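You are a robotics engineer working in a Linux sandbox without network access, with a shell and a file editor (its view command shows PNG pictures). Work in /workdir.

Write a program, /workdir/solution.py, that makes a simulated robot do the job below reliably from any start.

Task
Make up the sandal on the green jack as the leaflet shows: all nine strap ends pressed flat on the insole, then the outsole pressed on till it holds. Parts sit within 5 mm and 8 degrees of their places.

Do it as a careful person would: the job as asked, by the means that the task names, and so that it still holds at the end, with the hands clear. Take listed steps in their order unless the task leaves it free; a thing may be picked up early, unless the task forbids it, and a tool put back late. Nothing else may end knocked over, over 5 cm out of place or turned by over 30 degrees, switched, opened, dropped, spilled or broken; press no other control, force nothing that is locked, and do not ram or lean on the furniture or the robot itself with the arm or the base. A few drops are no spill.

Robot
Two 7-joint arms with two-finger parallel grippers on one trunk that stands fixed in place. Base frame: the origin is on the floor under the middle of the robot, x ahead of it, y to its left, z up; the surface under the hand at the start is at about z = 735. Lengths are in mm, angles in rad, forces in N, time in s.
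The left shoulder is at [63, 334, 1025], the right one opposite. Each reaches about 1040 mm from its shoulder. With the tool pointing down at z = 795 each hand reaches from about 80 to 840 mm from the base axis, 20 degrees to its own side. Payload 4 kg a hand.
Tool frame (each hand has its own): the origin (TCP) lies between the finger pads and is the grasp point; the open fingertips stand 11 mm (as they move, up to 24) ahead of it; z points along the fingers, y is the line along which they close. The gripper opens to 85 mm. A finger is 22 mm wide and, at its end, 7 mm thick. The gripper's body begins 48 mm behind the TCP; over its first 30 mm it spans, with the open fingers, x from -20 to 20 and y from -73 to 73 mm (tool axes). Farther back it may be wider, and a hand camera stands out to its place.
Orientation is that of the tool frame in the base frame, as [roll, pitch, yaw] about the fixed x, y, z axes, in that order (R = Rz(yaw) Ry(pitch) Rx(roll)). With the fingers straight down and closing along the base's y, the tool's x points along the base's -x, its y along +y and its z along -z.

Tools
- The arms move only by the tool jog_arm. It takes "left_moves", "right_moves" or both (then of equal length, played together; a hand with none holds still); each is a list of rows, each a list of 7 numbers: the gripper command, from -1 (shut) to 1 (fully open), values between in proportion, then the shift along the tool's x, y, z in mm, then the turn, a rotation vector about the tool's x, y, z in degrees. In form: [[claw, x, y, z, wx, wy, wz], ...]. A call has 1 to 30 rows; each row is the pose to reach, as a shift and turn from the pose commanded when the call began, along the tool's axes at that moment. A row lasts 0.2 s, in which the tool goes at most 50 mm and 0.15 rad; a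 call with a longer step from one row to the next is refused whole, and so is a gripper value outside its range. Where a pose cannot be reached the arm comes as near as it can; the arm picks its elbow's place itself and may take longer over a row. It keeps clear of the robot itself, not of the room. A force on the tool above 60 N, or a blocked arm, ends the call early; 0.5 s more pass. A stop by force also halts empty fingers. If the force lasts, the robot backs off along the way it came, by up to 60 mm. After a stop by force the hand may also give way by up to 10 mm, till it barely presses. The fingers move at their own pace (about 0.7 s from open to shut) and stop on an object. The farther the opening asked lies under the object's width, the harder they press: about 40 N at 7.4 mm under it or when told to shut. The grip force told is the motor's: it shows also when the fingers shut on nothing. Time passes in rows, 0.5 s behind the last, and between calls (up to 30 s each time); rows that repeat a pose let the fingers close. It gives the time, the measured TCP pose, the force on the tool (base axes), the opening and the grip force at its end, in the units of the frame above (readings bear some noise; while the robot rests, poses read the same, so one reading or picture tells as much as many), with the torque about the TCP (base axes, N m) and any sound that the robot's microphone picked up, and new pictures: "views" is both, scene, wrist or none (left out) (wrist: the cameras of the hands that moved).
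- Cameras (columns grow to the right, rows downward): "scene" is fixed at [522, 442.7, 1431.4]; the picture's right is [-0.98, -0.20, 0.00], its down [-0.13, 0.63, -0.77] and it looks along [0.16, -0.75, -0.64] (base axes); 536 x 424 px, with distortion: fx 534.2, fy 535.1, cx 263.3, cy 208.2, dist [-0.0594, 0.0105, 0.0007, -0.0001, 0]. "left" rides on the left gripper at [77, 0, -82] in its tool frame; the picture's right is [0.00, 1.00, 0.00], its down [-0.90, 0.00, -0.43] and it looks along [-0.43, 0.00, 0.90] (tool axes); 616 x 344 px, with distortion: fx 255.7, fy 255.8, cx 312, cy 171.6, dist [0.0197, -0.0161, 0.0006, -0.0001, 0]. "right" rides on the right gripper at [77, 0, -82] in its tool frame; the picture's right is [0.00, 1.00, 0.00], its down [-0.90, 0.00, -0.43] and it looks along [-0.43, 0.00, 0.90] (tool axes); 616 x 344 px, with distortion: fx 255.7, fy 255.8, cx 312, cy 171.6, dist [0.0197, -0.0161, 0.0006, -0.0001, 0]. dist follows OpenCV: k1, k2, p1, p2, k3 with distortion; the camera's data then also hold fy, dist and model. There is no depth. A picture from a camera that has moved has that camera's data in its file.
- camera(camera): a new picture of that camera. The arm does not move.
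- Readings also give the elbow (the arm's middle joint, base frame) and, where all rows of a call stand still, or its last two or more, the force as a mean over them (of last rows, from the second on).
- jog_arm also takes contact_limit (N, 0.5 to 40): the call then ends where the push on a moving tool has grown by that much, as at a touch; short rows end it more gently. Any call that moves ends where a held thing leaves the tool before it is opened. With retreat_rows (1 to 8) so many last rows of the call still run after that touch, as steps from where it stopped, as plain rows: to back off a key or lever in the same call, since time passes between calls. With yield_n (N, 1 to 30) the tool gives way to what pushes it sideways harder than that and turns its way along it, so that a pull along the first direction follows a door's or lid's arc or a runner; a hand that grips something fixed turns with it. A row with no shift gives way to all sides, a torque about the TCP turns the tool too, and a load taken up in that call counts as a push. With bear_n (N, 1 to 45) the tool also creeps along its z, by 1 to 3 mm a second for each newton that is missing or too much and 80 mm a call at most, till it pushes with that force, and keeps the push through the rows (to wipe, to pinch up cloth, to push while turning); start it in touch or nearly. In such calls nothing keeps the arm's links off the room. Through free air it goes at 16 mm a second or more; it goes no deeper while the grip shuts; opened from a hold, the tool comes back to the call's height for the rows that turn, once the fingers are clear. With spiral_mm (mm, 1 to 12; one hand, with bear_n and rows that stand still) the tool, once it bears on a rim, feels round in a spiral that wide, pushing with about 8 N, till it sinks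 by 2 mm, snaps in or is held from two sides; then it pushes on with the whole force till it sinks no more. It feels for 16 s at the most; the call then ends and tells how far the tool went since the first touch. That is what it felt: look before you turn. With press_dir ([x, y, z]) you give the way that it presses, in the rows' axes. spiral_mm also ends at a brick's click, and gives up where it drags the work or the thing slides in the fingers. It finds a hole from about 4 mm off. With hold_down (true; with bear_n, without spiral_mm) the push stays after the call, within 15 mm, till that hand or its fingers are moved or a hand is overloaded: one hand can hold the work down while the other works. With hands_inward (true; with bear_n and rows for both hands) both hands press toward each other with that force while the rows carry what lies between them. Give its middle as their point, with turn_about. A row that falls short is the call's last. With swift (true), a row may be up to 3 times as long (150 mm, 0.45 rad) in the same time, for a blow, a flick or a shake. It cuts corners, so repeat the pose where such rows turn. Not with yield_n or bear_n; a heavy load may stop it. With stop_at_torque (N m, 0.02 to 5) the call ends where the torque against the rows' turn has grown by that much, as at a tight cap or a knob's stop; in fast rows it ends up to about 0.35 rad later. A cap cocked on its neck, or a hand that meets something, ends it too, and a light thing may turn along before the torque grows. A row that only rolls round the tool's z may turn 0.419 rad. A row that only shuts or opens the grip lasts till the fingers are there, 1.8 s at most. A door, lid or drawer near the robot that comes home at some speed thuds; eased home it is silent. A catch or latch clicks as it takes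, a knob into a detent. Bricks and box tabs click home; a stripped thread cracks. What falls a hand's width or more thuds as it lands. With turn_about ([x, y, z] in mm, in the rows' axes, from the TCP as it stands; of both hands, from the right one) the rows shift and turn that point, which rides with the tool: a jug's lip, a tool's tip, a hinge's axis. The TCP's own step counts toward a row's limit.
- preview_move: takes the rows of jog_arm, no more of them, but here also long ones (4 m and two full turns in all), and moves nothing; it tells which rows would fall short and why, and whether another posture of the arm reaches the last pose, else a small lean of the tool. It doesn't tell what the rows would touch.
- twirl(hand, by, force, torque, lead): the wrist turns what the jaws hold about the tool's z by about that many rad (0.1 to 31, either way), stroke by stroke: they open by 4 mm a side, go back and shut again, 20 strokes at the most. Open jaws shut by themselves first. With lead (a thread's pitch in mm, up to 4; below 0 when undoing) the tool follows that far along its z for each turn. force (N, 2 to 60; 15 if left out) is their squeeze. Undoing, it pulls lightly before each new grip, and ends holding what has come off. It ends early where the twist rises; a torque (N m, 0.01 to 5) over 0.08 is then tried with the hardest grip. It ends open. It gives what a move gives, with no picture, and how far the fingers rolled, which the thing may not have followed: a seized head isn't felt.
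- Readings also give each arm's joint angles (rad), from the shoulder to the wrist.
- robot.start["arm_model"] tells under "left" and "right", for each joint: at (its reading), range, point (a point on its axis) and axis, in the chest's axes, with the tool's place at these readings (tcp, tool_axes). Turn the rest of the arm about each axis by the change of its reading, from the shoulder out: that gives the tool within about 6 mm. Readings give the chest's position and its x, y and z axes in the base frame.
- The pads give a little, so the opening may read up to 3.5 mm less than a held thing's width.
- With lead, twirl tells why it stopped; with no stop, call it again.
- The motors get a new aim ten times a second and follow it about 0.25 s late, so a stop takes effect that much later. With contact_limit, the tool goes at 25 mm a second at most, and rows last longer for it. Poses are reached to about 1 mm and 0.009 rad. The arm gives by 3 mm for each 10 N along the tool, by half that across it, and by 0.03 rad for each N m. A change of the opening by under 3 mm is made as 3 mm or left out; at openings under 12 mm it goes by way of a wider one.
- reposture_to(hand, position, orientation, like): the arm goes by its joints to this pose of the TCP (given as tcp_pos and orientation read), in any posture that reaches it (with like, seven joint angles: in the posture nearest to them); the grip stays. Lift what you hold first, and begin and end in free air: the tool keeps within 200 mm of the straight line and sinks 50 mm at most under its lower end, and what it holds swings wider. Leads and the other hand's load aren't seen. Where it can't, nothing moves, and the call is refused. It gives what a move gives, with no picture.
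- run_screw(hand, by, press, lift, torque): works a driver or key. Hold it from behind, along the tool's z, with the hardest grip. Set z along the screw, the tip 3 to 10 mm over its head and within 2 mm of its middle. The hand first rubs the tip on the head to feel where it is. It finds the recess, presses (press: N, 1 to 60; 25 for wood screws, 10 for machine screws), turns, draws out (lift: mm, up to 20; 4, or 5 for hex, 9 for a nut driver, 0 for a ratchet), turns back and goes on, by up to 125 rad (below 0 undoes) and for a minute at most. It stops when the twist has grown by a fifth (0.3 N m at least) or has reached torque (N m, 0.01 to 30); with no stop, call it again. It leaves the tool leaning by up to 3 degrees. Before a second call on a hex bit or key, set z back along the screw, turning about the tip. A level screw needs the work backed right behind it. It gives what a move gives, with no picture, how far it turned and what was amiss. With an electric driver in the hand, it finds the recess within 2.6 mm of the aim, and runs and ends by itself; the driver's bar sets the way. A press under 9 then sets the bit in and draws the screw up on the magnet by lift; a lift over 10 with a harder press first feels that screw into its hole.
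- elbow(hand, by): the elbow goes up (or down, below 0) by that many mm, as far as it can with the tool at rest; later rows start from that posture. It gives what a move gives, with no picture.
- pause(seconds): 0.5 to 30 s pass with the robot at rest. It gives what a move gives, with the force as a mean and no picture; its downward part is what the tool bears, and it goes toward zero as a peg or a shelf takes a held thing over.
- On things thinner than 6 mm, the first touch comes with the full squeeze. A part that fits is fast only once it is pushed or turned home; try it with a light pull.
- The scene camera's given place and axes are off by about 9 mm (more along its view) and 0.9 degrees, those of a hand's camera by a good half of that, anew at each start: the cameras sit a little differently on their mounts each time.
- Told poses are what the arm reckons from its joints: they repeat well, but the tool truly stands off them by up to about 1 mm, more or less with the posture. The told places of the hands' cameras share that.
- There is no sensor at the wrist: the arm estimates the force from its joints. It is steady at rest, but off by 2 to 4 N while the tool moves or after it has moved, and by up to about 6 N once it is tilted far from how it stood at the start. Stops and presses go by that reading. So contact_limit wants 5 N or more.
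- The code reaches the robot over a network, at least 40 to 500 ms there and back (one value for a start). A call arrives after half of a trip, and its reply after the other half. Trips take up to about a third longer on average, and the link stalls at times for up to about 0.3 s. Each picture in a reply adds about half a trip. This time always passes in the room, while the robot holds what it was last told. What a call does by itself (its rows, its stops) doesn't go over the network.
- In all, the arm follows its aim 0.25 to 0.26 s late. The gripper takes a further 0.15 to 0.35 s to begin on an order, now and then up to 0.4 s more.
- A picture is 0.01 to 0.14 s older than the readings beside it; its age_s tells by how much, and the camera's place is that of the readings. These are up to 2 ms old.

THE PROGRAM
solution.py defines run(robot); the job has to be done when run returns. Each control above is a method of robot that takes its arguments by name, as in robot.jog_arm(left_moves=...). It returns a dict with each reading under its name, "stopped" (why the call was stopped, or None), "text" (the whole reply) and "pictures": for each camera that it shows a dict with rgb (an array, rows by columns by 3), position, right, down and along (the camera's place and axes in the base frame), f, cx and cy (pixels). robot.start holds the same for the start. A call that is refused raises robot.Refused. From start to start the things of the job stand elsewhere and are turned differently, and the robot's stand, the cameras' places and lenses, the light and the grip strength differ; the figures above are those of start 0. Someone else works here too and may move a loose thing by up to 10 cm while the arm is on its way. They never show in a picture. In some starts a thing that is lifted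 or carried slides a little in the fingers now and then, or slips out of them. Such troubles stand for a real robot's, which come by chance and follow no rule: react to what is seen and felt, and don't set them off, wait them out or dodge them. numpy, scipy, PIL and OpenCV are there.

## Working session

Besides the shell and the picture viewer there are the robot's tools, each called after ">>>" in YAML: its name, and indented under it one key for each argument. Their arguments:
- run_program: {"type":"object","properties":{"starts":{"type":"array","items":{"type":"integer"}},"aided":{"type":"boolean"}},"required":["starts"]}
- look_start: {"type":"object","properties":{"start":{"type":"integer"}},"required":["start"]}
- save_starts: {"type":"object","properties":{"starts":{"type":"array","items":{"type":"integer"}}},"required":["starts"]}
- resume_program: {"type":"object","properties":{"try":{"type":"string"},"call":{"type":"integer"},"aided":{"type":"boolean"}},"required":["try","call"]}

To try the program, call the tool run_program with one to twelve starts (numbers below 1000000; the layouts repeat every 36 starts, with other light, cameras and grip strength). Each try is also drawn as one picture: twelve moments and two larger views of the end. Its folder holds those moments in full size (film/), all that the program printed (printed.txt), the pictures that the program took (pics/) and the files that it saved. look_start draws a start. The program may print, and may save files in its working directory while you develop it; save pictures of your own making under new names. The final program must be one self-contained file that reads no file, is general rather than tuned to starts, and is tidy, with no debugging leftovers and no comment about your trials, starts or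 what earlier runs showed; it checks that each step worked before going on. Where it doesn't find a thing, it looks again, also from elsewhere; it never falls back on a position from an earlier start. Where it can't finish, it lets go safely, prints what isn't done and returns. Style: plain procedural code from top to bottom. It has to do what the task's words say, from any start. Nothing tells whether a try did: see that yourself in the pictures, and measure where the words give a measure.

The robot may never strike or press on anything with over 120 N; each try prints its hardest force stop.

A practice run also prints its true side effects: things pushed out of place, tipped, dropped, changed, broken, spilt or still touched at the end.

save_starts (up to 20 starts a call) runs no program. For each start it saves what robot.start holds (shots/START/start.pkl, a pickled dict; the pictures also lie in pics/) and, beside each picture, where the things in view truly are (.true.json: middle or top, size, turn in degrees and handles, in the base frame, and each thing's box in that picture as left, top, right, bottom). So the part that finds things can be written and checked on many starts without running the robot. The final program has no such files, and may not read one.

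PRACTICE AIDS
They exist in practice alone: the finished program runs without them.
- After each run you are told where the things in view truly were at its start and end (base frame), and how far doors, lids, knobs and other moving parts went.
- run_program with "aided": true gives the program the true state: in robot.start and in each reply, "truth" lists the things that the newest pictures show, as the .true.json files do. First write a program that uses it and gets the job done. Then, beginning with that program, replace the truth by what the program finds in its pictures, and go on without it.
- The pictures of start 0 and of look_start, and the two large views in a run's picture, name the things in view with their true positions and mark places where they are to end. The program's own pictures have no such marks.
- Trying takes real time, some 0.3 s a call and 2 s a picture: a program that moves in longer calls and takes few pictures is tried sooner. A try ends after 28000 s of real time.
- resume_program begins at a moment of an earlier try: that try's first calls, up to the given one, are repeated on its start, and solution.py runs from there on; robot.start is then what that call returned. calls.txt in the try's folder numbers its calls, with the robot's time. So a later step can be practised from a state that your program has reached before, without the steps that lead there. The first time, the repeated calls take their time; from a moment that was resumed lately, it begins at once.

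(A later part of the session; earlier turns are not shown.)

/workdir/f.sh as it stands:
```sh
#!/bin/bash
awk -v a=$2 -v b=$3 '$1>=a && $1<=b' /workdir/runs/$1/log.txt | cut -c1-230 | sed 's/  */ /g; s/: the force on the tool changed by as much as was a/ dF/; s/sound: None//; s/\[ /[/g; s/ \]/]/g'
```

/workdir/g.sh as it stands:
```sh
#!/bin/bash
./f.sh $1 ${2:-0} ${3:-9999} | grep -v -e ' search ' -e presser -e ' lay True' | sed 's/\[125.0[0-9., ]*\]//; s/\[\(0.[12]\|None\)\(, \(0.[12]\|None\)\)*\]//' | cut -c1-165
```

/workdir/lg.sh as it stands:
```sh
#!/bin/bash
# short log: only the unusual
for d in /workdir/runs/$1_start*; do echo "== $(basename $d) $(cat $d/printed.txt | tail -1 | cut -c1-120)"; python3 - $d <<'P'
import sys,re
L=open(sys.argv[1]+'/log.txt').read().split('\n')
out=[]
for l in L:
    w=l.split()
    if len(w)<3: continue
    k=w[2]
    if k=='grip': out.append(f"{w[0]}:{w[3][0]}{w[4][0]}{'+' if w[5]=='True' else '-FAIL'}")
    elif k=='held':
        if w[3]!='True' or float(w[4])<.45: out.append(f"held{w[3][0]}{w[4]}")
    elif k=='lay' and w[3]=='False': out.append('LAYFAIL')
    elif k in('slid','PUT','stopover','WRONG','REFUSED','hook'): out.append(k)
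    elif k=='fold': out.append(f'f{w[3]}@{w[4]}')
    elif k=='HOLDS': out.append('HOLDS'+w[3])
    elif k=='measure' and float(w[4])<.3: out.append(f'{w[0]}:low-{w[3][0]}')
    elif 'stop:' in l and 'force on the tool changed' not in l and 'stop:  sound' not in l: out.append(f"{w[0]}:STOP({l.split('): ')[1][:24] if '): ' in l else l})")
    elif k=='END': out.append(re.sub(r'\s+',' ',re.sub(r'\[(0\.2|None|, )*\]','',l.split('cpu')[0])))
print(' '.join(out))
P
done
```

>>> run_program:
  starts: [21,22,23,24,25,26,27,28]
  aided: true

```text
start 21: the program ran to its end; ended at 566 s after 301 calls; force stops 0; side effects: none; picture: runs/033_start21/film.png
truly, at the start (base frame, mm): moulded upper middle [689.0, -3.0, 769.0], turned 125.0 degrees; drilled last middle [592.0, -232.0, 786.0], turned 3.0 degrees; cemented insole middle [754.0, -237.0, 749.0], turned -97.0 degrees; filled outsole middle [738.0, 45.0, 742.0], turned -79.0 degrees; fourth strap end middle [636.0, 54.0, 810.0], turned to 125.0 degrees (shut 0.0, open 125.0); third strap end middle [627.0, 25.0, 810.0], turned to 125.0 degrees (shut 0.0, open 125.0); second strap end middle [638.0, 2.0, 810.0], turned to 125.0 degrees (shut 0.0, open 125.0); fifth strap end middle [666.0, 58.0, 810.0], turned to 125.0 degrees (shut 0.0, open 125.0); toe rest middle [556.0, 52.0, 753.0], turned 11.0 degrees; first strap end middle [652.0, -17.0, 810.0], turned to 125.0 degrees (shut 0.0, open 125.0); sixth strap end middle [689.0, 49.0, 810.0], turned to 125.0 degrees (shut 0.0, open 125.0); peg block middle [569.0, -234.0, 753.0], turned 3.0 degrees; polishing cloth middle [510.0, 309.0, 755.0], its own corners [[472.0, 423.0, 738.0], [506.0, 326.0, 736.0], [615.0, 215.0, 736.0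], [459.0, 342.0, 748.0]], 20% lying open; seventh strap end middle [707.0, 32.0, 810.0], turned to 125.0 degrees (shut 0.0, open 125.0); ninth strap end middle [676.0, -44.0, 811.0], turned to 125.0 degrees (shut 0.0, open 125.0); left footbed middle [620.0, -422.0, 750.0], turned 8.0 degrees
truly, at the end (base frame, mm): moulded upper middle [616.0, -122.0, 819.0], turned 7.0 degrees; drilled last middle [614.0, -119.0, 816.0], turned 8.0 degrees; cemented insole middle [615.0, -119.0, 850.0], turned 7.0 degrees; filled outsole middle [615.0, -119.0, 860.0], turned 8.0 degrees; polishing cloth middle [510.0, 309.0, 755.0], its own corners [[472.0, 423.0, 738.0], [506.0, 326.0, 736.0], [615.0, 215.0, 736.0], [459.0, 342.0, 748.0]], 20% lying open; left footbed middle [620.0, -422.0, 750.0], turned 8.0 degrees; rib rest middle [620.0, -422.0, 741.0], turned 8.0 degrees; left tread sole middle [634.0, -521.0, 742.0], turned 8.0 degrees
truly, parts that move: fourth strap end turns from 0 (shut) to 125 (open) degrees: 125 at the start, -0.3 to 125 on the way, 0.2 at the end; third strap end turns from 0 (shut) to 125 (open) degrees: 125 at the start, -0.2 to 125 on the way, 0.2 at the end; second strap end turns from 0 (shut) to 125 (open) degrees: 125 at the start, 0 to 125 on the way, 0.2 at the end; fifth strap end turns from 0 (shut) to 125 (open) degrees: 125 at the start, -0.6 to 125 on the way, 0.2 at the end; first strap end turns from 0 (shut) to 125 (open) degrees: 125 at the start, -0.2 to 125.8 on the way, 0.2 at the end; sixth strap end turns from 0 (shut) to 125 (open) degrees: 125 at the start, -0.5 to 125 on the way, 0.2 at the end; seventh strap end turns from 0 (shut) to 125 (open) degrees: 125 at the start, -0.5 to 125 on the way, 0.2 at the end;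 ninth strap end turns from 0 (shut) to 125 (open) degrees: 125 at the start, -0.2 to 125 on the way, 0.2 at the end
The sandal is made up.

start 22: the program ran to its end; ended at 515 s after 308 calls; force stops 0; side effects: none; picture: runs/033_start22/film.png
truly, at the start (base frame, mm): moulded upper middle [600.0, 24.0, 769.0], turned -55.0 degrees; drilled last middle [613.0, -325.0, 786.0], turned -24.0 degrees; cemented insole middle [749.0, -337.0, 749.0], turned -85.0 degrees; filled outsole middle [710.0, 27.0, 742.0], turned 116.0 degrees; medium punch middle [452.0, 798.0, 765.0], turned -89.0 degrees; cream jar middle [682.0, 544.0, 755.0], turned 91.0 degrees; small punch middle [408.0, 797.0, 765.0], turned -89.0 degrees; shoe brush middle [679.0, 644.0, 752.0], turned -89.0 degrees; wax stick middle [683.0, 474.0, 764.0], turned -89.0 degrees; small punch middle [364.0, 796.0, 765.0], turned -89.0 degrees; left footbed middle [582.0, -469.0, 750.0], turned 1.0 degrees; rib rest middle [581.0, -469.0, 741.0], turned 1.0 degrees; peg block middle [591.0, -317.0, 753.0], turned -24.0 degrees; punch rack middle [385.0, 817.0, 746.0], turned -89.0 degrees; left tread sole middle [584.0, -569.0, 742.0], turned 1.0 degrees; left toe strap middle [711.0, -461.0, 759.0], turned 1.0 degrees
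truly, at the end (base frame, mm): moulded upper middle [611.0, -169.0, 819.0], turned 1.0 degrees; drilled last middle [610.0, -167.0, 816.0], turned 1.0 degrees; cemented insole middle [611.0, -166.0, 850.0], turned 2.0 degrees; filled outsole middle [611.0, -167.0, 860.0], turned 2.0 degrees; left footbed middle [582.0, -469.0, 750.0], turned 1.0 degrees; rib rest middle [581.0, -469.0, 741.0], turned 1.0 degrees; left tread sole middle [584.0, -569.0, 742.0], turned 1.0 degrees; polishing cloth middle [554.0, 269.0, 755.0], its own corners [[529.0, 387.0, 738.0], [552.0, 287.0, 736.0], [647.0, 164.0, 736.0], [506.0, 308.0, 748.0]], 20% lying open; peg block middle [591.0, -317.0, 753.0], turned -23.0 degrees; wax stick middle [683.0, 474.0, 764.0], turned -89.0 degrees; cream jar middle [682.0, 544.0, 755.0], turned 91.0 degrees
truly, parts that move: fifth strap end turns from 0 (shut) to 125 (open) degrees: 125 at the start, -0.5 to 125 on the way, 0.2 at the end; fourth strap end turns from 0 (shut) to 125 (open) degrees: 125 at the start, -0.7 to 125 on the way, 0.2 at the end; third strap end turns from 0 (shut) to 125 (open) degrees: 125 at the start, -0.4 to 125 on the way, 0.2 at the end; sixth strap end turns from 0 (shut) to 125 (open) degrees: 125 at the start, -0.7 to 125 on the way, 0.2 at the end; second strap end turns from 0 (shut) to 125 (open) degrees: 125 at the start, -0.3 to 125 on the way, 0.2 at the end; seventh strap end turns from 0 (shut) to 125 (open) degrees: 125 at the start, -0.5 to 125 on the way, 0.2 at the end; ninth strap end turns from 0 (shut) to 125 (open) degrees: 125 at the start, -0.2 to 125 on the way, 0.2 at the end; eighth strap end turns from 0 (shut) to 125 (open) degrees: 125 at the start, -0.6 to 125.7 on the way, 0.2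 at the end
The sandal is made up.

start 23: the program ran to its end; ended at 641 s after 375 calls; force stops 0; side effects: none; picture: runs/033_start23/film.png
truly, at the start (base frame, mm): moulded upper middle [534.0, 24.0, 765.0], turned 144.0 degrees; drilled last middle [666.0, -249.0, 786.0], turned 43.0 degrees; cemented insole middle [816.0, -235.0, 749.0], turned -88.0 degrees; filled outsole middle [749.0, 11.0, 742.0], turned -81.0 degrees; ninth strap end middle [558.0, 34.0, 818.0], turned to 125.0 degrees (shut 0.0, open 125.0); first strap end middle [527.0, 53.0, 813.0], turned to 125.0 degrees (shut 0.0, open 125.0); second strap end middle [509.0, 66.0, 808.0], turned to 125.0 degrees (shut 0.0, open 125.0); third strap end middle [491.0, 81.0, 798.0], turned to 125.0 degrees (shut 0.0, open 125.0); fourth strap end middle [487.0, 98.0, 773.0], turned to 125.0 degrees (shut 0.0, open 125.0); eighth strap end middle [586.0, 49.0, 762.0], turned to 125.0 degrees (shut 0.0, open 125.0); fifth strap end middle [510.0, 96.0, 753.0], turned to 125.0 degrees (shut 0.0, open 125.0); seventh strap end middle [553.0, 74.0, 748.0], turned to 125.0 degrees (shut 0.0, open 125.0); sixth strap end middle [532.0, 87.0, 746.0], turned to 125.0 degrees (shut 0.0, open 125.0); peg block middle [650.0, -265.0, 753.0], turned 43.0 degrees; toe rest middle [565.0, -53.0, 753.0], turned 27.0 degrees; polishing cloth middle [549.0, 279.0, 755.0], its own corners [[509.0, 392.0, 738.0], [545.0, 296.0, 736.0], [656.0, 188.0, 736.0], [497.0, 311.0, 748.0]], 20% lying open
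truly, at the end (base frame, mm): moulded upper middle [666.0, -147.0, 819.0], turned 9.0 degrees; drilled last middle [664.0, -146.0, 816.0], turned 9.0 degrees; cemented insole middle [665.0, -145.0, 850.0], turned 8.0 degrees; filled outsole middle [665.0, -145.0, 860.0], turned 9.0 degrees; polishing cloth middle [549.0, 279.0, 755.0], its own corners [[509.0, 392.0, 738.0], [545.0, 296.0, 736.0], [656.0, 188.0, 736.0], [497.0, 311.0, 748.0]], 20% lying open; left footbed middle [677.0, -449.0, 750.0], turned 9.0 degrees; rib rest middle [677.0, -449.0, 741.0], turned 9.0 degrees
truly, parts that move: ninth strap end turns from 0 (shut) to 125 (open) degrees: 125 at the start, -0 to 125 on the way, 0.2 at the end; first strap end turns from 0 (shut) to 125 (open) degrees: 125 at the start, -0.5 to 125 on the way, 0.2 at the end; second strap end turns from 0 (shut) to 125 (open) degrees: 125 at the start, -0.3 to 125 on the way, 0.2 at the end; third strap end turns from 0 (shut) to 125 (open) degrees: 125 at the start, -0.2 to 125 on the way, 0.2 at the end; fourth strap end turns from 0 (shut) to 125 (open) degrees: 125 at the start, -0.4 to 125 on the way, 0.2 at the end; eighth strap end turns from 0 (shut) to 125 (open) degrees: 125 at the start, -0.5 to 125 on the way, 0.2 at the end; fifth strap end turns from 0 (shut) to 125 (open) degrees: 125 at the start, -0.5 to 125 on the way, 0.2 at the end; seventh strap end turns from 0 (shut) to 125 (open) degrees: 125 at the start, -0.7 to 125 on the way, 0.2 at the end
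The sandal is made up.

start 24: the program ran to its end; ended at 757 s after 447 calls; force stops 0; side effects: none; picture: runs/033_start24/film.png
truly, at the start (base frame, mm): moulded upper middle [559.0, -73.0, 771.0], turned -40.0 degrees; drilled last middle [574.0, -347.0, 786.0], turned -5.0 degrees; cemented insole middle [729.0, -299.0, 749.0], turned -64.0 degrees; filled outsole middle [764.0, -38.0, 742.0], turned -85.0 degrees; eighth strap end middle [552.0, -85.0, 827.0], turned to 125.0 degrees (shut 0.0, open 125.0); left footbed middle [581.0, -466.0, 750.0], turned 3.0 degrees; rib rest middle [580.0, -466.0, 741.0], turned 3.0 degrees; peg block middle [551.0, -346.0, 753.0], turned -5.0 degrees; ninth strap end middle [582.0, -32.0, 807.0], turned to 125.0 degrees (shut 0.0, open 125.0); left tread sole middle [585.0, -566.0, 742.0], turned 3.0 degrees; seventh strap end middle [578.0, -113.0, 805.0], turned to 125.0 degrees (shut 0.0, open 125.0); first strap end middle [607.0, -48.0, 786.0], turned to 125.0 degrees (shut 0.0, open 125.0); left toe strap middle [710.0, -455.0, 759.0], turned 3.0 degrees; toe rest middle [576.0, -16.0, 753.0], turned 3.0 degrees; sixth strap end middle [596.0, -123.0, 791.0], turned to 124.9 degrees (shut 0.0, open 125.0); second strap end middle [622.0, -61.0, 775.0], turned to 125.0 degrees (shut 0.0, open 125.0)
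truly, at the end (base frame, mm): moulded upper middle [604.0, -166.0, 820.0], turned 2.0 degrees; drilled last middle [602.0, -165.0, 816.0], turned 2.0 degrees; cemented insole middle [601.0, -166.0, 850.0], turned 2.0 degrees; filled outsole middle [601.0, -166.0, 860.0], turned 2.0 degrees; left footbed middle [581.0, -466.0, 750.0], turned 3.0 degrees; left tread sole middle [585.0, -566.0, 742.0], turned 3.0 degrees; peg block middle [551.0, -346.0, 753.0], turned -5.0 degrees
truly, parts that move: eighth strap end turns from 0 (shut) to 125 (open) degrees: 125 at the start, -2 to 125.1 on the way, 0.2 at the end; ninth strap end turns from 0 (shut) to 125 (open) degrees: 125 at the start, -0.3 to 125 on the way, 0.2 at the end; seventh strap end turns from 0 (shut) to 125 (open) degrees: 125 at the start, -0.2 to 125 on the way, 0.2 at the end; first strap end turns from 0 (shut) to 125 (open) degrees: 125 at the start, -0 to 125 on the way, 0.2 at the end; sixth strap end turns from 0 (shut) to 125 (open) degrees: 124.9 at the start, -0.4 to 124.9 on the way, 0.1 at the end; second strap end turns from 0 (shut) to 125 (open) degrees: 125 at the start, -0.3 to 125 on the way, 0.2 at the end; fifth strap end turns from 0 (shut) to 125 (open) degrees: 125.1 at the start, -0.5 to 128.7 on the way, 0.1 at the end; fourth strap end turns from 0 (shut) to 125 (open) degrees: 124.5 at the start, -0.7 to 124.5 on the way, 0.1 at the end
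The sandal is made up.

start 25: the program ran to its end; ended at 594 s after 283 calls; force stops 0; side effects: none; picture: runs/033_start25/film.png
truly, at the start (base frame, mm): moulded upper middle [547.0, 72.0, 769.0], turned -173.0 degrees; drilled last middle [550.0, -285.0, 786.0], turned 14.0 degrees; cemented insole middle [733.0, -308.0, 749.0], turned -91.0 degrees; filled outsole middle [738.0, -12.0, 742.0], turned 81.0 degrees; fourth strap end middle [471.0, 53.0, 810.0], turned to 125.0 degrees (shut 0.0, open 125.0); fifth strap end middle [482.0, 81.0, 810.0], turned to 125.0 degrees (shut 0.0, open 125.0); third strap end middle [493.0, 31.0, 810.0], turned to 125.0 degrees (shut 0.0, open 125.0); sixth strap end middle [502.0, 97.0, 810.0], turned to 125.0 degrees (shut 0.0, open 125.0); second strap end middle [518.0, 30.0, 810.0], turned to 125.0 degrees (shut 0.0, open 125.0); seventh strap end middle [525.0, 104.0, 810.0], turned to 125.0 degrees (shut 0.0, open 125.0); first strap end middle [541.0, 33.0, 810.0], turned to 125.0 degrees (shut 0.0, open 125.0); ninth strap end middle [577.0, 42.0, 811.0], turned to 125.0 degrees (shut 0.0, open 125.0); eighth strap end middle [569.0, 106.0, 811.0], turned to 125.0 degrees (shut 0.0, open 125.0); toe rest middle [587.0, -13.0, 753.0], turned -1.0 degrees; peg block middle [528.0, -291.0, 753.0], turned 14.0 degrees; left footbed middle [559.0, -463.0, 750.0], turned -1.0 degrees
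truly, at the end (base frame, mm): moulded upper middle [601.0, -166.0, 820.0], turned -1.0 degrees; drilled last middle [649.0, -308.0, 759.0], turned 76.0 degrees; cemented insole middle [739.0, -310.0, 749.0], turned -97.0 degrees; filled outsole middle [738.0, -12.0, 742.0], turned 81.0 degrees; left footbed middle [559.0, -463.0, 750.0], turned -1.0 degrees; rib rest middle [558.0, -463.0, 741.0], turned -1.0 degrees; left tread sole middle [556.0, -563.0, 742.0], turned -1.0 degrees; peg block middle [517.0, -294.0, 753.0], turned 14.0 degrees; polishing cloth middle [566.0, 276.0, 755.0], its own corners [[548.0, 395.0, 738.0], [565.0, 294.0, 736.0], [655.0, 167.0, 736.0], [521.0, 317.0, 748.0]], 20% lying open; eighth strap end middle [575.0, -182.0, 855.0], turned to 0.2 degrees (shut 0.0, open 125.0); left toe strap middle [688.0, -461.0, 759.0], turned -1.0 degrees; seventh strap end middle [618.0, -202.0, 860.0], turned to 125.0 degrees (shut 0.0, open 125.0)
truly, parts that move: fourth strap end turns from 0 (shut) to 125 (open) degrees: 125 at the start, 125 to 125 on the way, 125 at the end; fifth strap end turns from 0 (shut) to 125 (open) degrees: 125 at the start, 125 to 125 on the way, 125 at the end; third strap end turns from 0 (shut) to 125 (open) degrees: 125 at the start, 125 to 125 on the way, 125 at the end; sixth strap end turns from 0 (shut) to 125 (open) degrees: 125 at the start, 125 to 125 on the way, 125 at the end; second strap end turns from 0 (shut) to 125 (open) degrees: 125 at the start, 125 to 125 on the way, 125 at the end; seventh strap end turns from 0 (shut) to 125 (open) degrees: 125 at the start, 125 to 125 on the way, 125 at the end; first strap end turns from 0 (shut) to 125 (open) degrees: 125 at the start, 125 to 125 on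 the way, 125 at the end; ninth strap end turns from 0 (shut) to 125 (open) degrees: 125 at the start, 125 to 125 on the way, 125 at the end
Stopped: the last was not found. Not done: last on the pin, insole on the last, strap ends flat, outsole pressed on.

start 26: the program ran to its end; ended at 660 s after 325 calls; force stops 0; side effects: none; picture: runs/033_start26/film.png
truly, at the start (base frame, mm): moulded upper middle [539.0, 18.0, 764.0], turned 10.0 degrees; drilled last middle [536.0, -192.0, 786.0], turned 10.0 degrees; cemented insole middle [780.0, -173.0, 749.0], turned -77.0 degrees; filled outsole middle [734.0, 72.0, 742.0], turned -69.0 degrees; ninth strap end middle [523.0, -7.0, 816.0], turned to 125.0 degrees (shut 0.0, open 125.0); first strap end middle [558.0, 3.0, 815.0], turned to 125.0 degrees (shut 0.0, open 125.0); second strap end middle [581.0, 7.0, 812.0], turned to 125.0 degrees (shut 0.0, open 125.0); peg block middle [513.0, -197.0, 753.0], turned 10.0 degrees; third strap end middle [605.0, 9.0, 805.0], turned to 125.0 degrees (shut 0.0, open 125.0); eighth strap end middle [521.0, -37.0, 759.0], turned to 125.0 degrees (shut 0.0, open 125.0); toe rest middle [542.0, 77.0, 753.0], turned -6.0 degrees; fourth strap end middle [623.0, 1.0, 782.0], turned to 125.0 degrees (shut 0.0, open 125.0); seventh strap end middle [563.0, -31.0, 751.0], turned to 118.7 degrees (shut 0.0, open 125.0); fifth strap end middle [608.0, -14.0, 760.0], turned to 125.0 degrees (shut 0.0, open 125.0); sixth strap end middle [587.0, -24.0, 751.0], turned to 120.5 degrees (shut 0.0, open 125.0); polishing cloth middle [500.0, 363.0, 755.0], its own corners [[456.0, 475.0, 738.0], [495.0, 380.0, 736.0], [609.0, 275.0, 736.0], [447.0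, 393.0, 748.0]], 20% lying open
truly, at the end (base frame, mm): moulded upper middle [627.0, -61.0, 819.0], turned 11.0 degrees; drilled last middle [625.0, -60.0, 816.0], turned 11.0 degrees; filled outsole middle [625.0, -59.0, 860.0], turned 11.0 degrees; polishing cloth middle [500.0, 363.0, 755.0], its own corners [[456.0, 475.0, 738.0], [495.0, 380.0, 736.0], [609.0, 275.0, 736.0], [447.0, 393.0, 748.0]], 20% lying open; left tread sole middle [666.0, -460.0, 742.0], turned 11.0 degrees; left footbed middle [647.0, -361.0, 750.0], turned 11.0 degrees; rib rest middle [646.0, -361.0, 741.0], turned 11.0 degrees
truly, parts that move: ninth strap end turns from 0 (shut) to 125 (open) degrees: 125 at the start, -0.2 to 125 on the way, 0.2 at the end; first strap end turns from 0 (shut) to 125 (open) degrees: 125 at the start, -0.6 to 125 on the way, 0.2 at the end; second strap end turns from 0 (shut) to 125 (open) degrees: 125 at the start, -0.4 to 125 on the way, 0.2 at the end; third strap end turns from 0 (shut) to 125 (open) degrees: 125 at the start, -0.5 to 125 on the way, 0.2 at the end; eighth strap end turns from 0 (shut) to 125 (open) degrees: 125 at the start, -0.6 to 125 on the way, 0.2 at the end; fourth strap end turns from 0 (shut) to 125 (open) degrees: 125 at the start, -0.4 to 125 on the way, 0.2 at the end; seventh strap end turns from 0 (shut) to 125 (open) degrees: 118.7 at the start, -0.6 to 118.7 on the way, 0.2 at the end; fifth strap end turns from 0 (shut) to 125 (open) degrees: 125 at the start, -0.7 to 125 on the way, 0.2 at the end
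The sandal is made up.

start 27: the program ran to its end; ended at 494 s after 284 calls; force stops 0; side effects: none; picture: runs/033_start27/film.png
truly, at the start (base frame, mm): moulded upper middle [498.0, 31.0, 769.0], turned -35.0 degrees; drilled last middle [624.0, -292.0, 786.0], turned 6.0 degrees; cemented insole middle [790.0, -325.0, 749.0], turned -112.0 degrees; filled outsole middle [781.0, -20.0, 742.0], turned -94.0 degrees; ninth strap end middle [496.0, 74.0, 811.0], turned to 125.0 degrees (shut 0.0, open 125.0); eighth strap end middle [459.0, 21.0, 811.0], turned to 125.0 degrees (shut 0.0, open 125.0); first strap end middle [529.0, 57.0, 810.0], turned to 125.0 degrees (shut 0.0, open 125.0); seventh strap end middle [492.0, -7.0, 810.0], turned to 125.0 degrees (shut 0.0, open 125.0); second strap end middle [547.0, 43.0, 810.0], turned to 125.0 degrees (shut 0.0, open 125.0); sixth strap end middle [515.0, -18.0, 810.0], turned to 125.0 degrees (shut 0.0, open 125.0); third strap end middle [565.0, 25.0, 810.0], turned to 125.0 degrees (shut 0.0, open 125.0); fifth strap end middle [540.0, -19.0, 810.0], turned to 125.0 degrees (shut 0.0, open 125.0); fourth strap end middle [567.0, -5.0, 810.0], turned to 125.0 degrees (shut 0.0, open 125.0); toe rest middle [526.0, -31.0, 753.0], turned -16.0 degrees; peg block middle [601.0, -295.0, 753.0], turned 6.0 degrees; left footbed middle [594.0, -460.0, 750.0], turned -3.0 degrees
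truly, at the end (base frame, mm): moulded upper middle [649.0, -165.0, 819.0], turned -4.0 degrees; drilled last middle [648.0, -163.0, 816.0], turned -4.0 degrees; cemented insole middle [646.0, -163.0, 850.0], turned -5.0 degrees; filled outsole middle [646.0, -163.0, 860.0], turned -4.0 degrees; left footbed middle [594.0, -460.0, 750.0], turned -3.0 degrees; left tread sole middle [589.0, -560.0, 742.0], turned -3.0 degrees; rib rest middle [594.0, -460.0, 741.0], turned -3.0 degrees; peg block middle [601.0, -295.0, 753.0], turned 6.0 degrees
truly, parts that move: ninth strap end turns from 0 (shut) to 125 (open) degrees: 125 at the start, -0.7 to 125 on the way, 0.2 at the end; eighth strap end turns from 0 (shut) to 125 (open) degrees: 125 at the start, -0 to 125.5 on the way, 0.2 at the end; first strap end turns from 0 (shut) to 125 (open) degrees: 125 at the start, -0 to 125 on the way, 0.2 at the end; seventh strap end turns from 0 (shut) to 125 (open) degrees: 125 at the start, 0 to 125 on the way, 0.2 at the end; second strap end turns from 0 (shut) to 125 (open) degrees: 125 at the start, -0.2 to 125 on the way, 0.2 at the end; sixth strap end turns from 0 (shut) to 125 (open) degrees: 125 at the start, -0.2 to 125 on the way, 0.2 at the end; third strap end turns from 0 (shut) to 125 (open) degrees: 125 at the start, -0.3 to 125 on the way, 0.2 at the end; fifth strap end turns from 0 (shut) to 125 (open) degrees: 125 at the start, -0.3 to 125 on the way, 0.2 at the end
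The sandal is made up.

start 28: the program ran to its end; ended at 518 s after 283 calls; force stops 0; side effects: none; picture: runs/033_start28/film.png
truly, at the start (base frame, mm): moulded upper middle [417.0, -72.0, 765.0], turned 130.0 degrees; drilled last middle [580.0, -286.0, 786.0], turned 4.0 degrees; cemented insole middle [751.0, -228.0, 749.0], turned -103.0 degrees; filled outsole middle [718.0, -1.0, 742.0], turned 105.0 degrees; sixth strap end middle [369.0, -55.0, 806.0], turned to 125.0 degrees (shut 0.0, open 125.0); seventh strap end middle [386.0, -73.0, 812.0], turned to 125.0 degrees (shut 0.0, open 125.0); fifth strap end middle [352.0, -43.0, 792.0], turned to 125.0 degrees (shut 0.0, open 125.0); eighth strap end middle [412.0, -108.0, 810.0], turned to 125.0 degrees (shut 0.0, open 125.0); peg block middle [557.0, -288.0, 753.0], turned 4.0 degrees; fourth strap end middle [336.0, -39.0, 767.0], turned to 125.0 degrees (shut 0.0, open 125.0); toe rest middle [510.0, -31.0, 753.0], turned 4.0 degrees; left footbed middle [614.0, -440.0, 750.0], turned 4.0 degrees; third strap end middle [342.0, -60.0, 745.0], turned to 125.0 degrees (shut 0.0, open 125.0); rib rest middle [613.0, -440.0, 741.0], turned 4.0 degrees; second strap end middle [357.0, -81.0, 743.0], turned to 124.5 degrees (shut 0.0, open 125.0); first strap end middle [372.0, -98.0, 744.0], turned to 124.5 degrees (shut 0.0, open 125.0)
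truly, at the end (base frame, mm): moulded upper middle [628.0, -139.0, 819.0], turned 4.0 degrees; drilled last middle [627.0, -137.0, 816.0], turned 4.0 degrees; cemented insole middle [626.0, -138.0, 850.0], turned 3.0 degrees; filled outsole middle [626.0, -138.0, 860.0], turned 2.0 degrees; small punch middle [334.0, 813.0, 765.0], turned -86.0 degrees; small punch middle [378.0, 816.0, 765.0], turned -86.0 degrees; left footbed middle [614.0, -440.0, 750.0], turned 4.0 degrees; rib rest middle [613.0, -440.0, 741.0], turned 4.0 degrees; left tread sole middle [621.0, -540.0, 742.0], turned 4.0 degrees; polishing cloth middle [550.0, 296.0, 755.0], its own corners [[520.0, 413.0, 738.0], [547.0, 313.0, 736.0], [649.0, 196.0, 736.0], [501.0, 333.0, 748.0]], 20% lying open; medium punch middle [422.0, 819.0, 765.0], turned -86.0 degrees; peg block middle [557.0, -288.0, 753.0], turned 4.0 degrees; wax stick middle [669.0, 507.0, 764.0], turned -86.0 degrees; punch rack middle [355.0, 835.0, 746.0], turned -86.0 degrees; cream jar middle [664.0, 576.0, 755.0], turned 94.0 degrees
truly, parts that move: sixth strap end turns from 0 (shut) to 125 (open) degrees: 125 at the start, 0.2 to 125 on the way, 0.2 at the end; seventh strap end turns from 0 (shut) to 125 (open) degrees: 125 at the start, 0.2 to 125 on the way, 0.2 at the end; fifth strap end turns from 0 (shut) to 125 (open) degrees: 125 at the start, -0.3 to 125 on the way, 0.2 at the end; eighth strap end turns from 0 (shut) to 125 (open) degrees: 125 at the start, 0.1 to 125 on the way, 0.2 at the end; fourth strap end turns from 0 (shut) to 125 (open) degrees: 125 at the start, -0.3 to 125 on the way, 0.2 at the end; third strap end turns from 0 (shut) to 125 (open) degrees: 125 at the start, -0 to 125 on the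 way, 0.2 at the end; second strap end turns from 0 (shut) to 125 (open) degrees: 124.5 at the start, 0 to 124.5 on the way, 0.2 at the end; first strap end turns from 0 (shut) to 125 (open) degrees: 124.5 at the start, 0 to 124.5 on the way, 0.2 at the end
The sandal is made up.
```

```bash
cd /workdir && export OMP_NUM_THREADS=1 OPENBLAS_NUM_THREADS=1; ./lg.sh 033; python t_out.py 33
```

```text
== 033_start21 The sandal is made up.
61:ul+ 96:lr+ 126:ir+ 223:ir+ slid 253:ol+ 292:ol+ HOLDSTrue 301 566s END u[ 6.5 -3. 84.7 -0.9] l[ 4.9 0.2 81.7 0.1] i[ 5.9 0.1 115.7 -0.9] o[ 5.9 0.1 125.7 0.1] 
== 033_start22 The sandal is made up.
59:ur+ 100:lr+ 133:ir+ 230:ir+ slid 259:STOP(the held thing left the ) 260:or+ 299:or+ HOLDSTrue 308 515s END u[ 7.8 -1. 84.7 -0.3] l[ 6.9 1. 81.7 -0.3] i[ 7.9 2. 115.7 0.7] o[ 7.9 1. 125.7 0.7] 
== 033_start23 The sandal is made up.
stopover 59:ul+ 93:lr+ stopover 126:ir+ 152:ir+ 155:STOP(the held thing left the ) LAYFAIL PUT 164:low-i 175:ir+ 272:ir+ slid 300:ol+ 326:ol+ 366:ol+ HOLDSTrue 375 641s END u[ 7.4 -0.4 84.7 -0.1] l[ 5.6 0.9 81.7 -0.1] i[ 6.8 1.7 115.7 -1.1] o[ 6.8 1.7 125.7 -0.1] 
== 033_start24 The sandal is made up.
58:ur+ 90:lr+ 122:ir+ 232:ol+ 233:STOP(the held thing left the ) LAYFAIL PUT 246:ol-FAIL 253:low-o 265:or+ 266:STOP(the held thing left the ) LAYFAIL PUT 281:or+ 320:or+ HOLDSFalse stopover 340:or+ 372:ir+ slid 401:or+ 438:or+ HOLDSTrue 447 757s END u[ 9.1 -2.2 85.7 -0.9] l[ 7.2 -1.1 81.7 -0.9] i[ 6.2 -2. 115.7 -0.9] o[ 6.2 -2. 125.7 -0.9] 
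== 033_start25 Stopped: the last was not found. Not done: last on the pin, insole on the last, strap ends flat, outsole pressed on.
58:ul+ 92:lr+ LAYFAIL PUT 129:low-l 283 593s END u[ 6.2 -2.1 85.7 0.5] [None, None, None, None, None, None, 125.0, 0.2, None] 
== 033_start26 The sandal is made up.
60:ur+ 93:ll+ 124:ir+ 222:ir+ slid 250:ol+ 253:STOP(the held thing left the ) LAYFAIL PUT 262:low-o 275:ol+ 316:ol+ HOLDSTrue 325 660s END u[ 6.7 -1.6 84.7 0.2] l[ 4.9 -0.2 81.7 0.2] i[ 5.1 0.8 115.7 1.2] o[ 5.1 0.8 125.7 0.2] 
== 033_start27 The sandal is made up.
60:ur+ 92:lr+ 126:ir+ 236:ol+ 275:ol+ HOLDSTrue 284 494s END u[ 7.2 -2.5 84.7 -0.5] l[ 6.1 -0.6 81.7 -0.5] i[ 4.1 -0.7 115.7 -1.5] o[ 4.1 -0.7 125.7 -0.5] 
== 033_start28 The sandal is made up.
60:ur+ heldT0.43 heldT0.40 93:lr+ 124:ir+ 236:or+ 274:or+ HOLDSTrue 283 518s END u[ 6.5 -0.9 84.7 -0.3] l[ 5.7 1.2 81.7 -0.3] i[ 4.6 0.2 115.7 -1.3] o[ 4.6 0.2 125.7 -2.3] 
033/21 265 l p-9 dz 0.3 0.3 F [0.7, 4.4, 5.5] gap 58.0 | up [ 0.3 0.3 -0.9] in [ 1. -0.1 -1. ] | o-i [ 0. 0. 11. 1.] mid 0.4
033/22 273 r p-19 dz -0.7 -0.8 F [2.3, 2.4, 3.4] gap 58.7 | up [ 0.1 0.6 -0.7] in [0. 1. 0.] | o-i [-1. 0. 11. 0.] mid -0.4
033/23 313 l p-29 dz -1.4 -1.4 F [-2.5, 1.7, 3.3] gap 57.6 | up [-0.3 -0. -0.1] in [0. 0. 0.] | o-i [ 5.8 -1.9 10. 0. ] mid 0.0
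033/23 339 l p-30 dz 1.9 0.5 F [-1.5, -0.2, -1.3] gap 58.8 | up [-0.1 0.6 -0.9] in [ 0.2 1. -1. ] | o-i [ 0.9 -1.1 10. 1. ] mid -0.8
033/24 293 r p10 dz 2.1 1.9 F [-1.8, 0.1, 0.0] gap 57.5 | up [ 0.6 0. -1. ] in [-1.1 -1.9 2. ] | o-i [ 1. -0.1 12. -3. ] mid 0.9
033/24 414 r p1 dz 1.0 1.1 F [-2.3, -1.7, 0.3] gap 57.5 | up [-0.5 -0.7 1.2] in [-1. 0.1 1. ] | o-i [-0. -1. 11. 0.] mid 0.7
033/26 286 l p-9 dz 0.8 -0.1 F [-1.5, 0.8, 3.3] gap 58.0 | up [-0. -0.1 -0.2] in [-0.6 -2.9 1. ] | o-i [-1. 0.2 11. -1. ] mid -0.8
033/27 247 l p-41 dz 3.1 2.7 F [-1.1, 0.3, 2.6] gap 57.6 | up [ 0.1 -0.3 -0.7] in [-2. -0.1 -1. ] | o-i [ 0. 0. 11. 2.] mid -0.8
033/28 247 r p-19 dz -1.1 -0.9 F [-0.4, 3.0, 3.8] gap 58.7 | up [ 0.1 0.7 -1. ] in [-1. 0.1 0. ] | o-i [-0. 0. 11. 0.] mid 0.1
```

```bash
cd /workdir && ./g.sh 033_start25 58 135; echo; ./g.sh 033_start24 225 300; echo; ./g.sh 033_start26 245 262; echo; ./g.sh 033_start23 295 322; ./g.sh 033_start22 258 262
```

```text
58 146s grip upper left True score 0.52 gap 13.9 37.9 roll -0 pitch -20 yaw 90 flip 1 cost 2.6
63 158s held True 0.59 gap 13.9 rel [6.6 -3.1 186. 0.3 0. 0.2] err [0.1 0.4 -0.3 0.2 -0. -0.1] tilt 0
66 162s held True 0.61 gap 13.9 rel [6.3 -2.3 119.3 -0.2 0.1 -0.2] err [-0.5 0.1 -0.5 0.5 0.5 0.2] tilt 0
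71 167s place/bring/lay left stop: row 6 (left hand) dFs  F [0.4, -1.5, 0.8] at [577.6, -131.1, 855.4] gap 13.9
80 186s measure upper 0.50 rel [5.5 -0.6 86.3 0.7 0.4 -1.1] err [-0.3 -0.5 1.2 0.7 0.4 0.4] tilt 0
80 186s measure upper 0.51 rel [5.8 0.2 85.1 0.9 0.5 -1.7] err [-0. 0.2 -0. 0.9 0.5 -0.3] tilt 0
80 186s PLACED upper u[5.8 -0.1 85.1 -1.4] 
87 205s measure last 0.71 rel [-42. -122.3 52. -0.4 -0.4 15.1] err [-0.3 0.1 0.4 -0.4 -0.4 -0.4] tilt 0
92 215s grip last right True score 0.46 gap 45.6 37.6 roll -0 pitch -10 yaw -0 flip 0 cost 0.2
96 221s held True 0.56 gap 41.5 rel [1.5 1.4 154.7 0.4 29.2 1.] err [0.4 -0.4 -1. 0.4 29.2 -1.4] tilt 30
98 224s place/bring/lay right stop: row 2 (right hand) dF  F [0.9, 0.1, -0.8] at [530.7, -162.8, 917.7] gap 41.5
99 226s held True 0.61 gap 41.5 rel [5.1 0. 150.3 -0.1 1.2 -0.5] err [-0.1 0.2 -0.4 -0.1 1.2 -0.9] tilt 2
100 226s place/bring/lay/settle right stop: row 2 (right hand) dF  F [0.0, -1.0, -0.4] at [530.7, -163.3, 917.3] gap 41.5
101 228s place/bring/lay right stop: row 2 (right hand) dF  F [-0.5, 0.7, 1.5] at [530.3, -163.1, 916.9] gap 41.5
104 232s place/bring/lay right stop: row 2 (right hand) dF  F [-0.4, -0.1, -1.0] at [531.4, -163.0, 915.5] gap 41.5
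105 233s held True 0.63 gap 41.5 rel [7.2 0.5 150.9 0.2 -1.5 -0.3] err [0. -0.4 -0.8 0.2 -1.5 -0.8] tilt 1
106 233s place/bring/lay/settle right stop: row 2 (right hand) dF  F [0.9, -0.6, -0.8] at [531.6, -162.8, 915.6] gap 41.5
107 235s place/bring/lay right stop: row 2 (right hand) dF  F [-1.9, -1.2, -1.6] at [531.7, -162.9, 915.8] gap 41.5
108 236s place/bring/lay right stop:  F [0.4, -0.9, 3.0] at [531.6, -166.6, 914.2] gap 41.1
111 257s place/bring/lay right stop: row 2 (right hand) dF  F [1.2, -0.3, -0.5] at [531.8, -164.1, 915.2] gap 41.1
112 258s held True 0.63 gap 41.1 rel [9.1 -0.8 151.8 -0.1 -3.9 -0.2] err [-0.1 0.2 -0.9 -0.1 -3.9 -0.7] tilt 3
113 258s place/bring/lay/settle right stop: row 2 (right hand) dF  F [1.5, -0.1, -2.1] at [531.3, -163.9, 915.9] gap 41.1
114 260s place/bring/lay right stop: row 3 (right hand) dF  F [3.0, 0.3, -0.2] at [532.2, -164.3, 916.2] gap 41.1
115 261s place/bring/lay right stop:  F [0.5, 0.3, 5.9] at [533.2, -168.5, 915.5] gap 41.1
116 280s lay False
120 287s place/bring/put_back right stop: row 8 (right hand) dF  F [2.8, 3.5, -0.7] at [482.8, -303.0, 835.3] gap 41.1
122 293s PUT BACK
129 305s measure last 0.14 rel [-38.7 -121.8 51.1 -0.8 -1. 15.3] err [-0.5 98.8 26.4 -0.8 -1. -62.1] tilt 75
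129 305s measure last 0.38 rel [7.8 -7.3 51.3 -0.9 2.8 167.8] err [121.4 78.3 26.6 -0.9 2.8 90.3] tilt 75

227 381s measure outsole 0.91 rel [174.6 119. 7.8 -1.5 0.4 -87.1] err [-1.6 -0.7 0.1 -1.5 0.4 0.6] tilt 0
232 392s grip outsole left True score 0.44 gap 51.7 3.6 roll -3 pitch -20 yaw 6 flip 0 cost 0.2
233 392s bond/place/bring/lay left stop: row 4 (left hand): the held thing left the tool; the commanded pose i  F [-1.9, -0.9, -1.2] at [757.6, -13.0, 789.9] gap 58.
233 394s lay False
236 399s PUT BACK
244 411s measure outsole 0.88 rel [174. 120.3 7.9 -1.5 0.4 -85.3] err [-1.9 -1.3 0.2 -1.5 0.4 0.4] tilt 0
246 415s grip outsole left False score 0.04 gap 77.1 0.1 roll -3 pitch -20 yaw 6 flip 0 cost -0.3
253 426s measure outsole 0.02 rel [174. 118.9 6.2 8.4 1.3 -85.6] err [22.8 69.9 -1.5 8.4 1.3 2.1] tilt 0
253 426s measure outsole 0.88 rel [102.7 140.6 8.2 1.2 -0.1 -87.4] err [-1.7 -0.5 0.5 1.2 -0.1 0.4] tilt 0
260 444s measure outsole 0.91 rel [102.8 140.1 8. -0.9 0.2 -87.6] err [-0.9 -0.6 0.3 -0.9 0.2 0.3] tilt 0
265 455s grip outsole right True score 0.71 gap 47.2 19.9 roll 0 pitch 10 yaw -0 flip 0 cost -0.7
266 455s bond/place/bring/lay right stop: row 3 (right hand): the held thing left the tool; the commanded pose  F [-0.5, -0.5, -3.1] at [688.5, 1.0, 777.2] gap 48.0
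266 456s lay False
269 461s PUT BACK
276 472s measure outsole 0.90 rel [102.5 140.2 8.2 -0.5 0.3 -87.6] err [-1. -0.9 0.5 -0.5 0.3 0.3] tilt 0
281 484s grip outsole right True score 0.64 gap 48.0 6.6 roll 0 pitch 10 yaw -0 flip 0 cost -0.7
285 490s held True 0.65 gap 47.6 rel [4.8 0.4 161.7 0.1 -0.5 -1.5] err [-0.4 0.3 1. 0.1 -0.5 0.4] tilt 3
287 492s held True 0.66 gap 47.6 rel [4. -0.8 161.6 0.1 -0.7 -1.6] err [-0.2 1.1 1.9 0.1 -0.7 0.3] tilt 3
291 496s bond/place/bring/lay right stop: row 6 (right hand) dF  F [-0.8, -0.4, 0.1] at [578.1, -165.2, 876.9] gap 57.5
300 512s measure outsole 0.84 rel [2.7 -1.8 127.4 -0.7 0.7 -2.4] err [-1.4 1.1 -0.3 -0.7 0.7 0.5] tilt 1
300 512s PLACED outsole u[7.5 -2.8 85.1 -1.4] l[6.2 -1. 81.7 -0.9] i[3.1 -2.9 115.7 0.1] o[4.1 -2.9 127.7 -2.9] [0.2, None, None, 0.2, 0.2, 0.2, None, -0.0, 0.2]

245 493s measure outsole 0.91 rel [136.4 109.7 8.2 -0.6 0.2 -79.] err [-0.6 -0.1 0.5 -0.6 0.2 0.7] tilt 0
250 506s grip outsole left True score 0.76 gap 50.0 4.8 roll -0 pitch -10 yaw -0 flip 0 cost -2.0
253 509s bond/place/bring/lay/travel left stop: row 3 (left hand): the held thing left the tool; the commanded pose i  F [0.2, 0.9, 0.2] at [703.8, 67.6, 911.6] gap 
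253 510s lay False
256 516s PUT BACK
262 527s measure outsole 0.02 rel [136. 119.6 14.8 5.9 -15.4 -69.5] err [93.7 19. 7.1 5.9 -15.4 7.3] tilt 0
262 527s measure outsole 0.90 rel [96. 206.3 7.9 -1.1 0.2 -76.2] err [0. -0.1 0.2 -1.1 0.2 0.6] tilt 0

295 501s measure outsole 0.93 rel [115.4 142.7 7.9 -0.4 -0.1 -90.1] err [-0.3 0.9 0.2 -0.4 -0.1 0.] tilt 0
300 511s grip outsole left True score 0.81 gap 50.1 5.9 roll -0 pitch -30 yaw -0 flip 0 cost -1.4
304 519s held True 0.72 gap 50.1 rel [5.9 2. 160.7 -0.1 -0.5 -1.] err [-0.9 0.3 0.1 -0.1 -0.5 0.1] tilt 1
306 520s held True 0.70 gap 50.1 rel [5.8 0.8 159.7 0.3 -0.1 -0.1] err [-0.8 0.1 0. 0.3 -0.1 0.1] tilt 1
320 541s measure outsole 0.82 rel [10.8 0.6 125.4 0.2 0.1 0.1] err [0.2 0.6 -0.3 0.2 0.1 0.3] tilt 0
259 426s bond/place/bring/grip right stop: row 6 (right hand): the held thing left the tool; the commanded pose  F [-0.3, 2.2, 1.3] at [716.0, 8.0, 759.2] gap 56.8
260 431s grip outsole right True score 0.74 gap 50.5 6.7 roll 3 pitch -20 yaw -12 flip 0 cost 0.7
```

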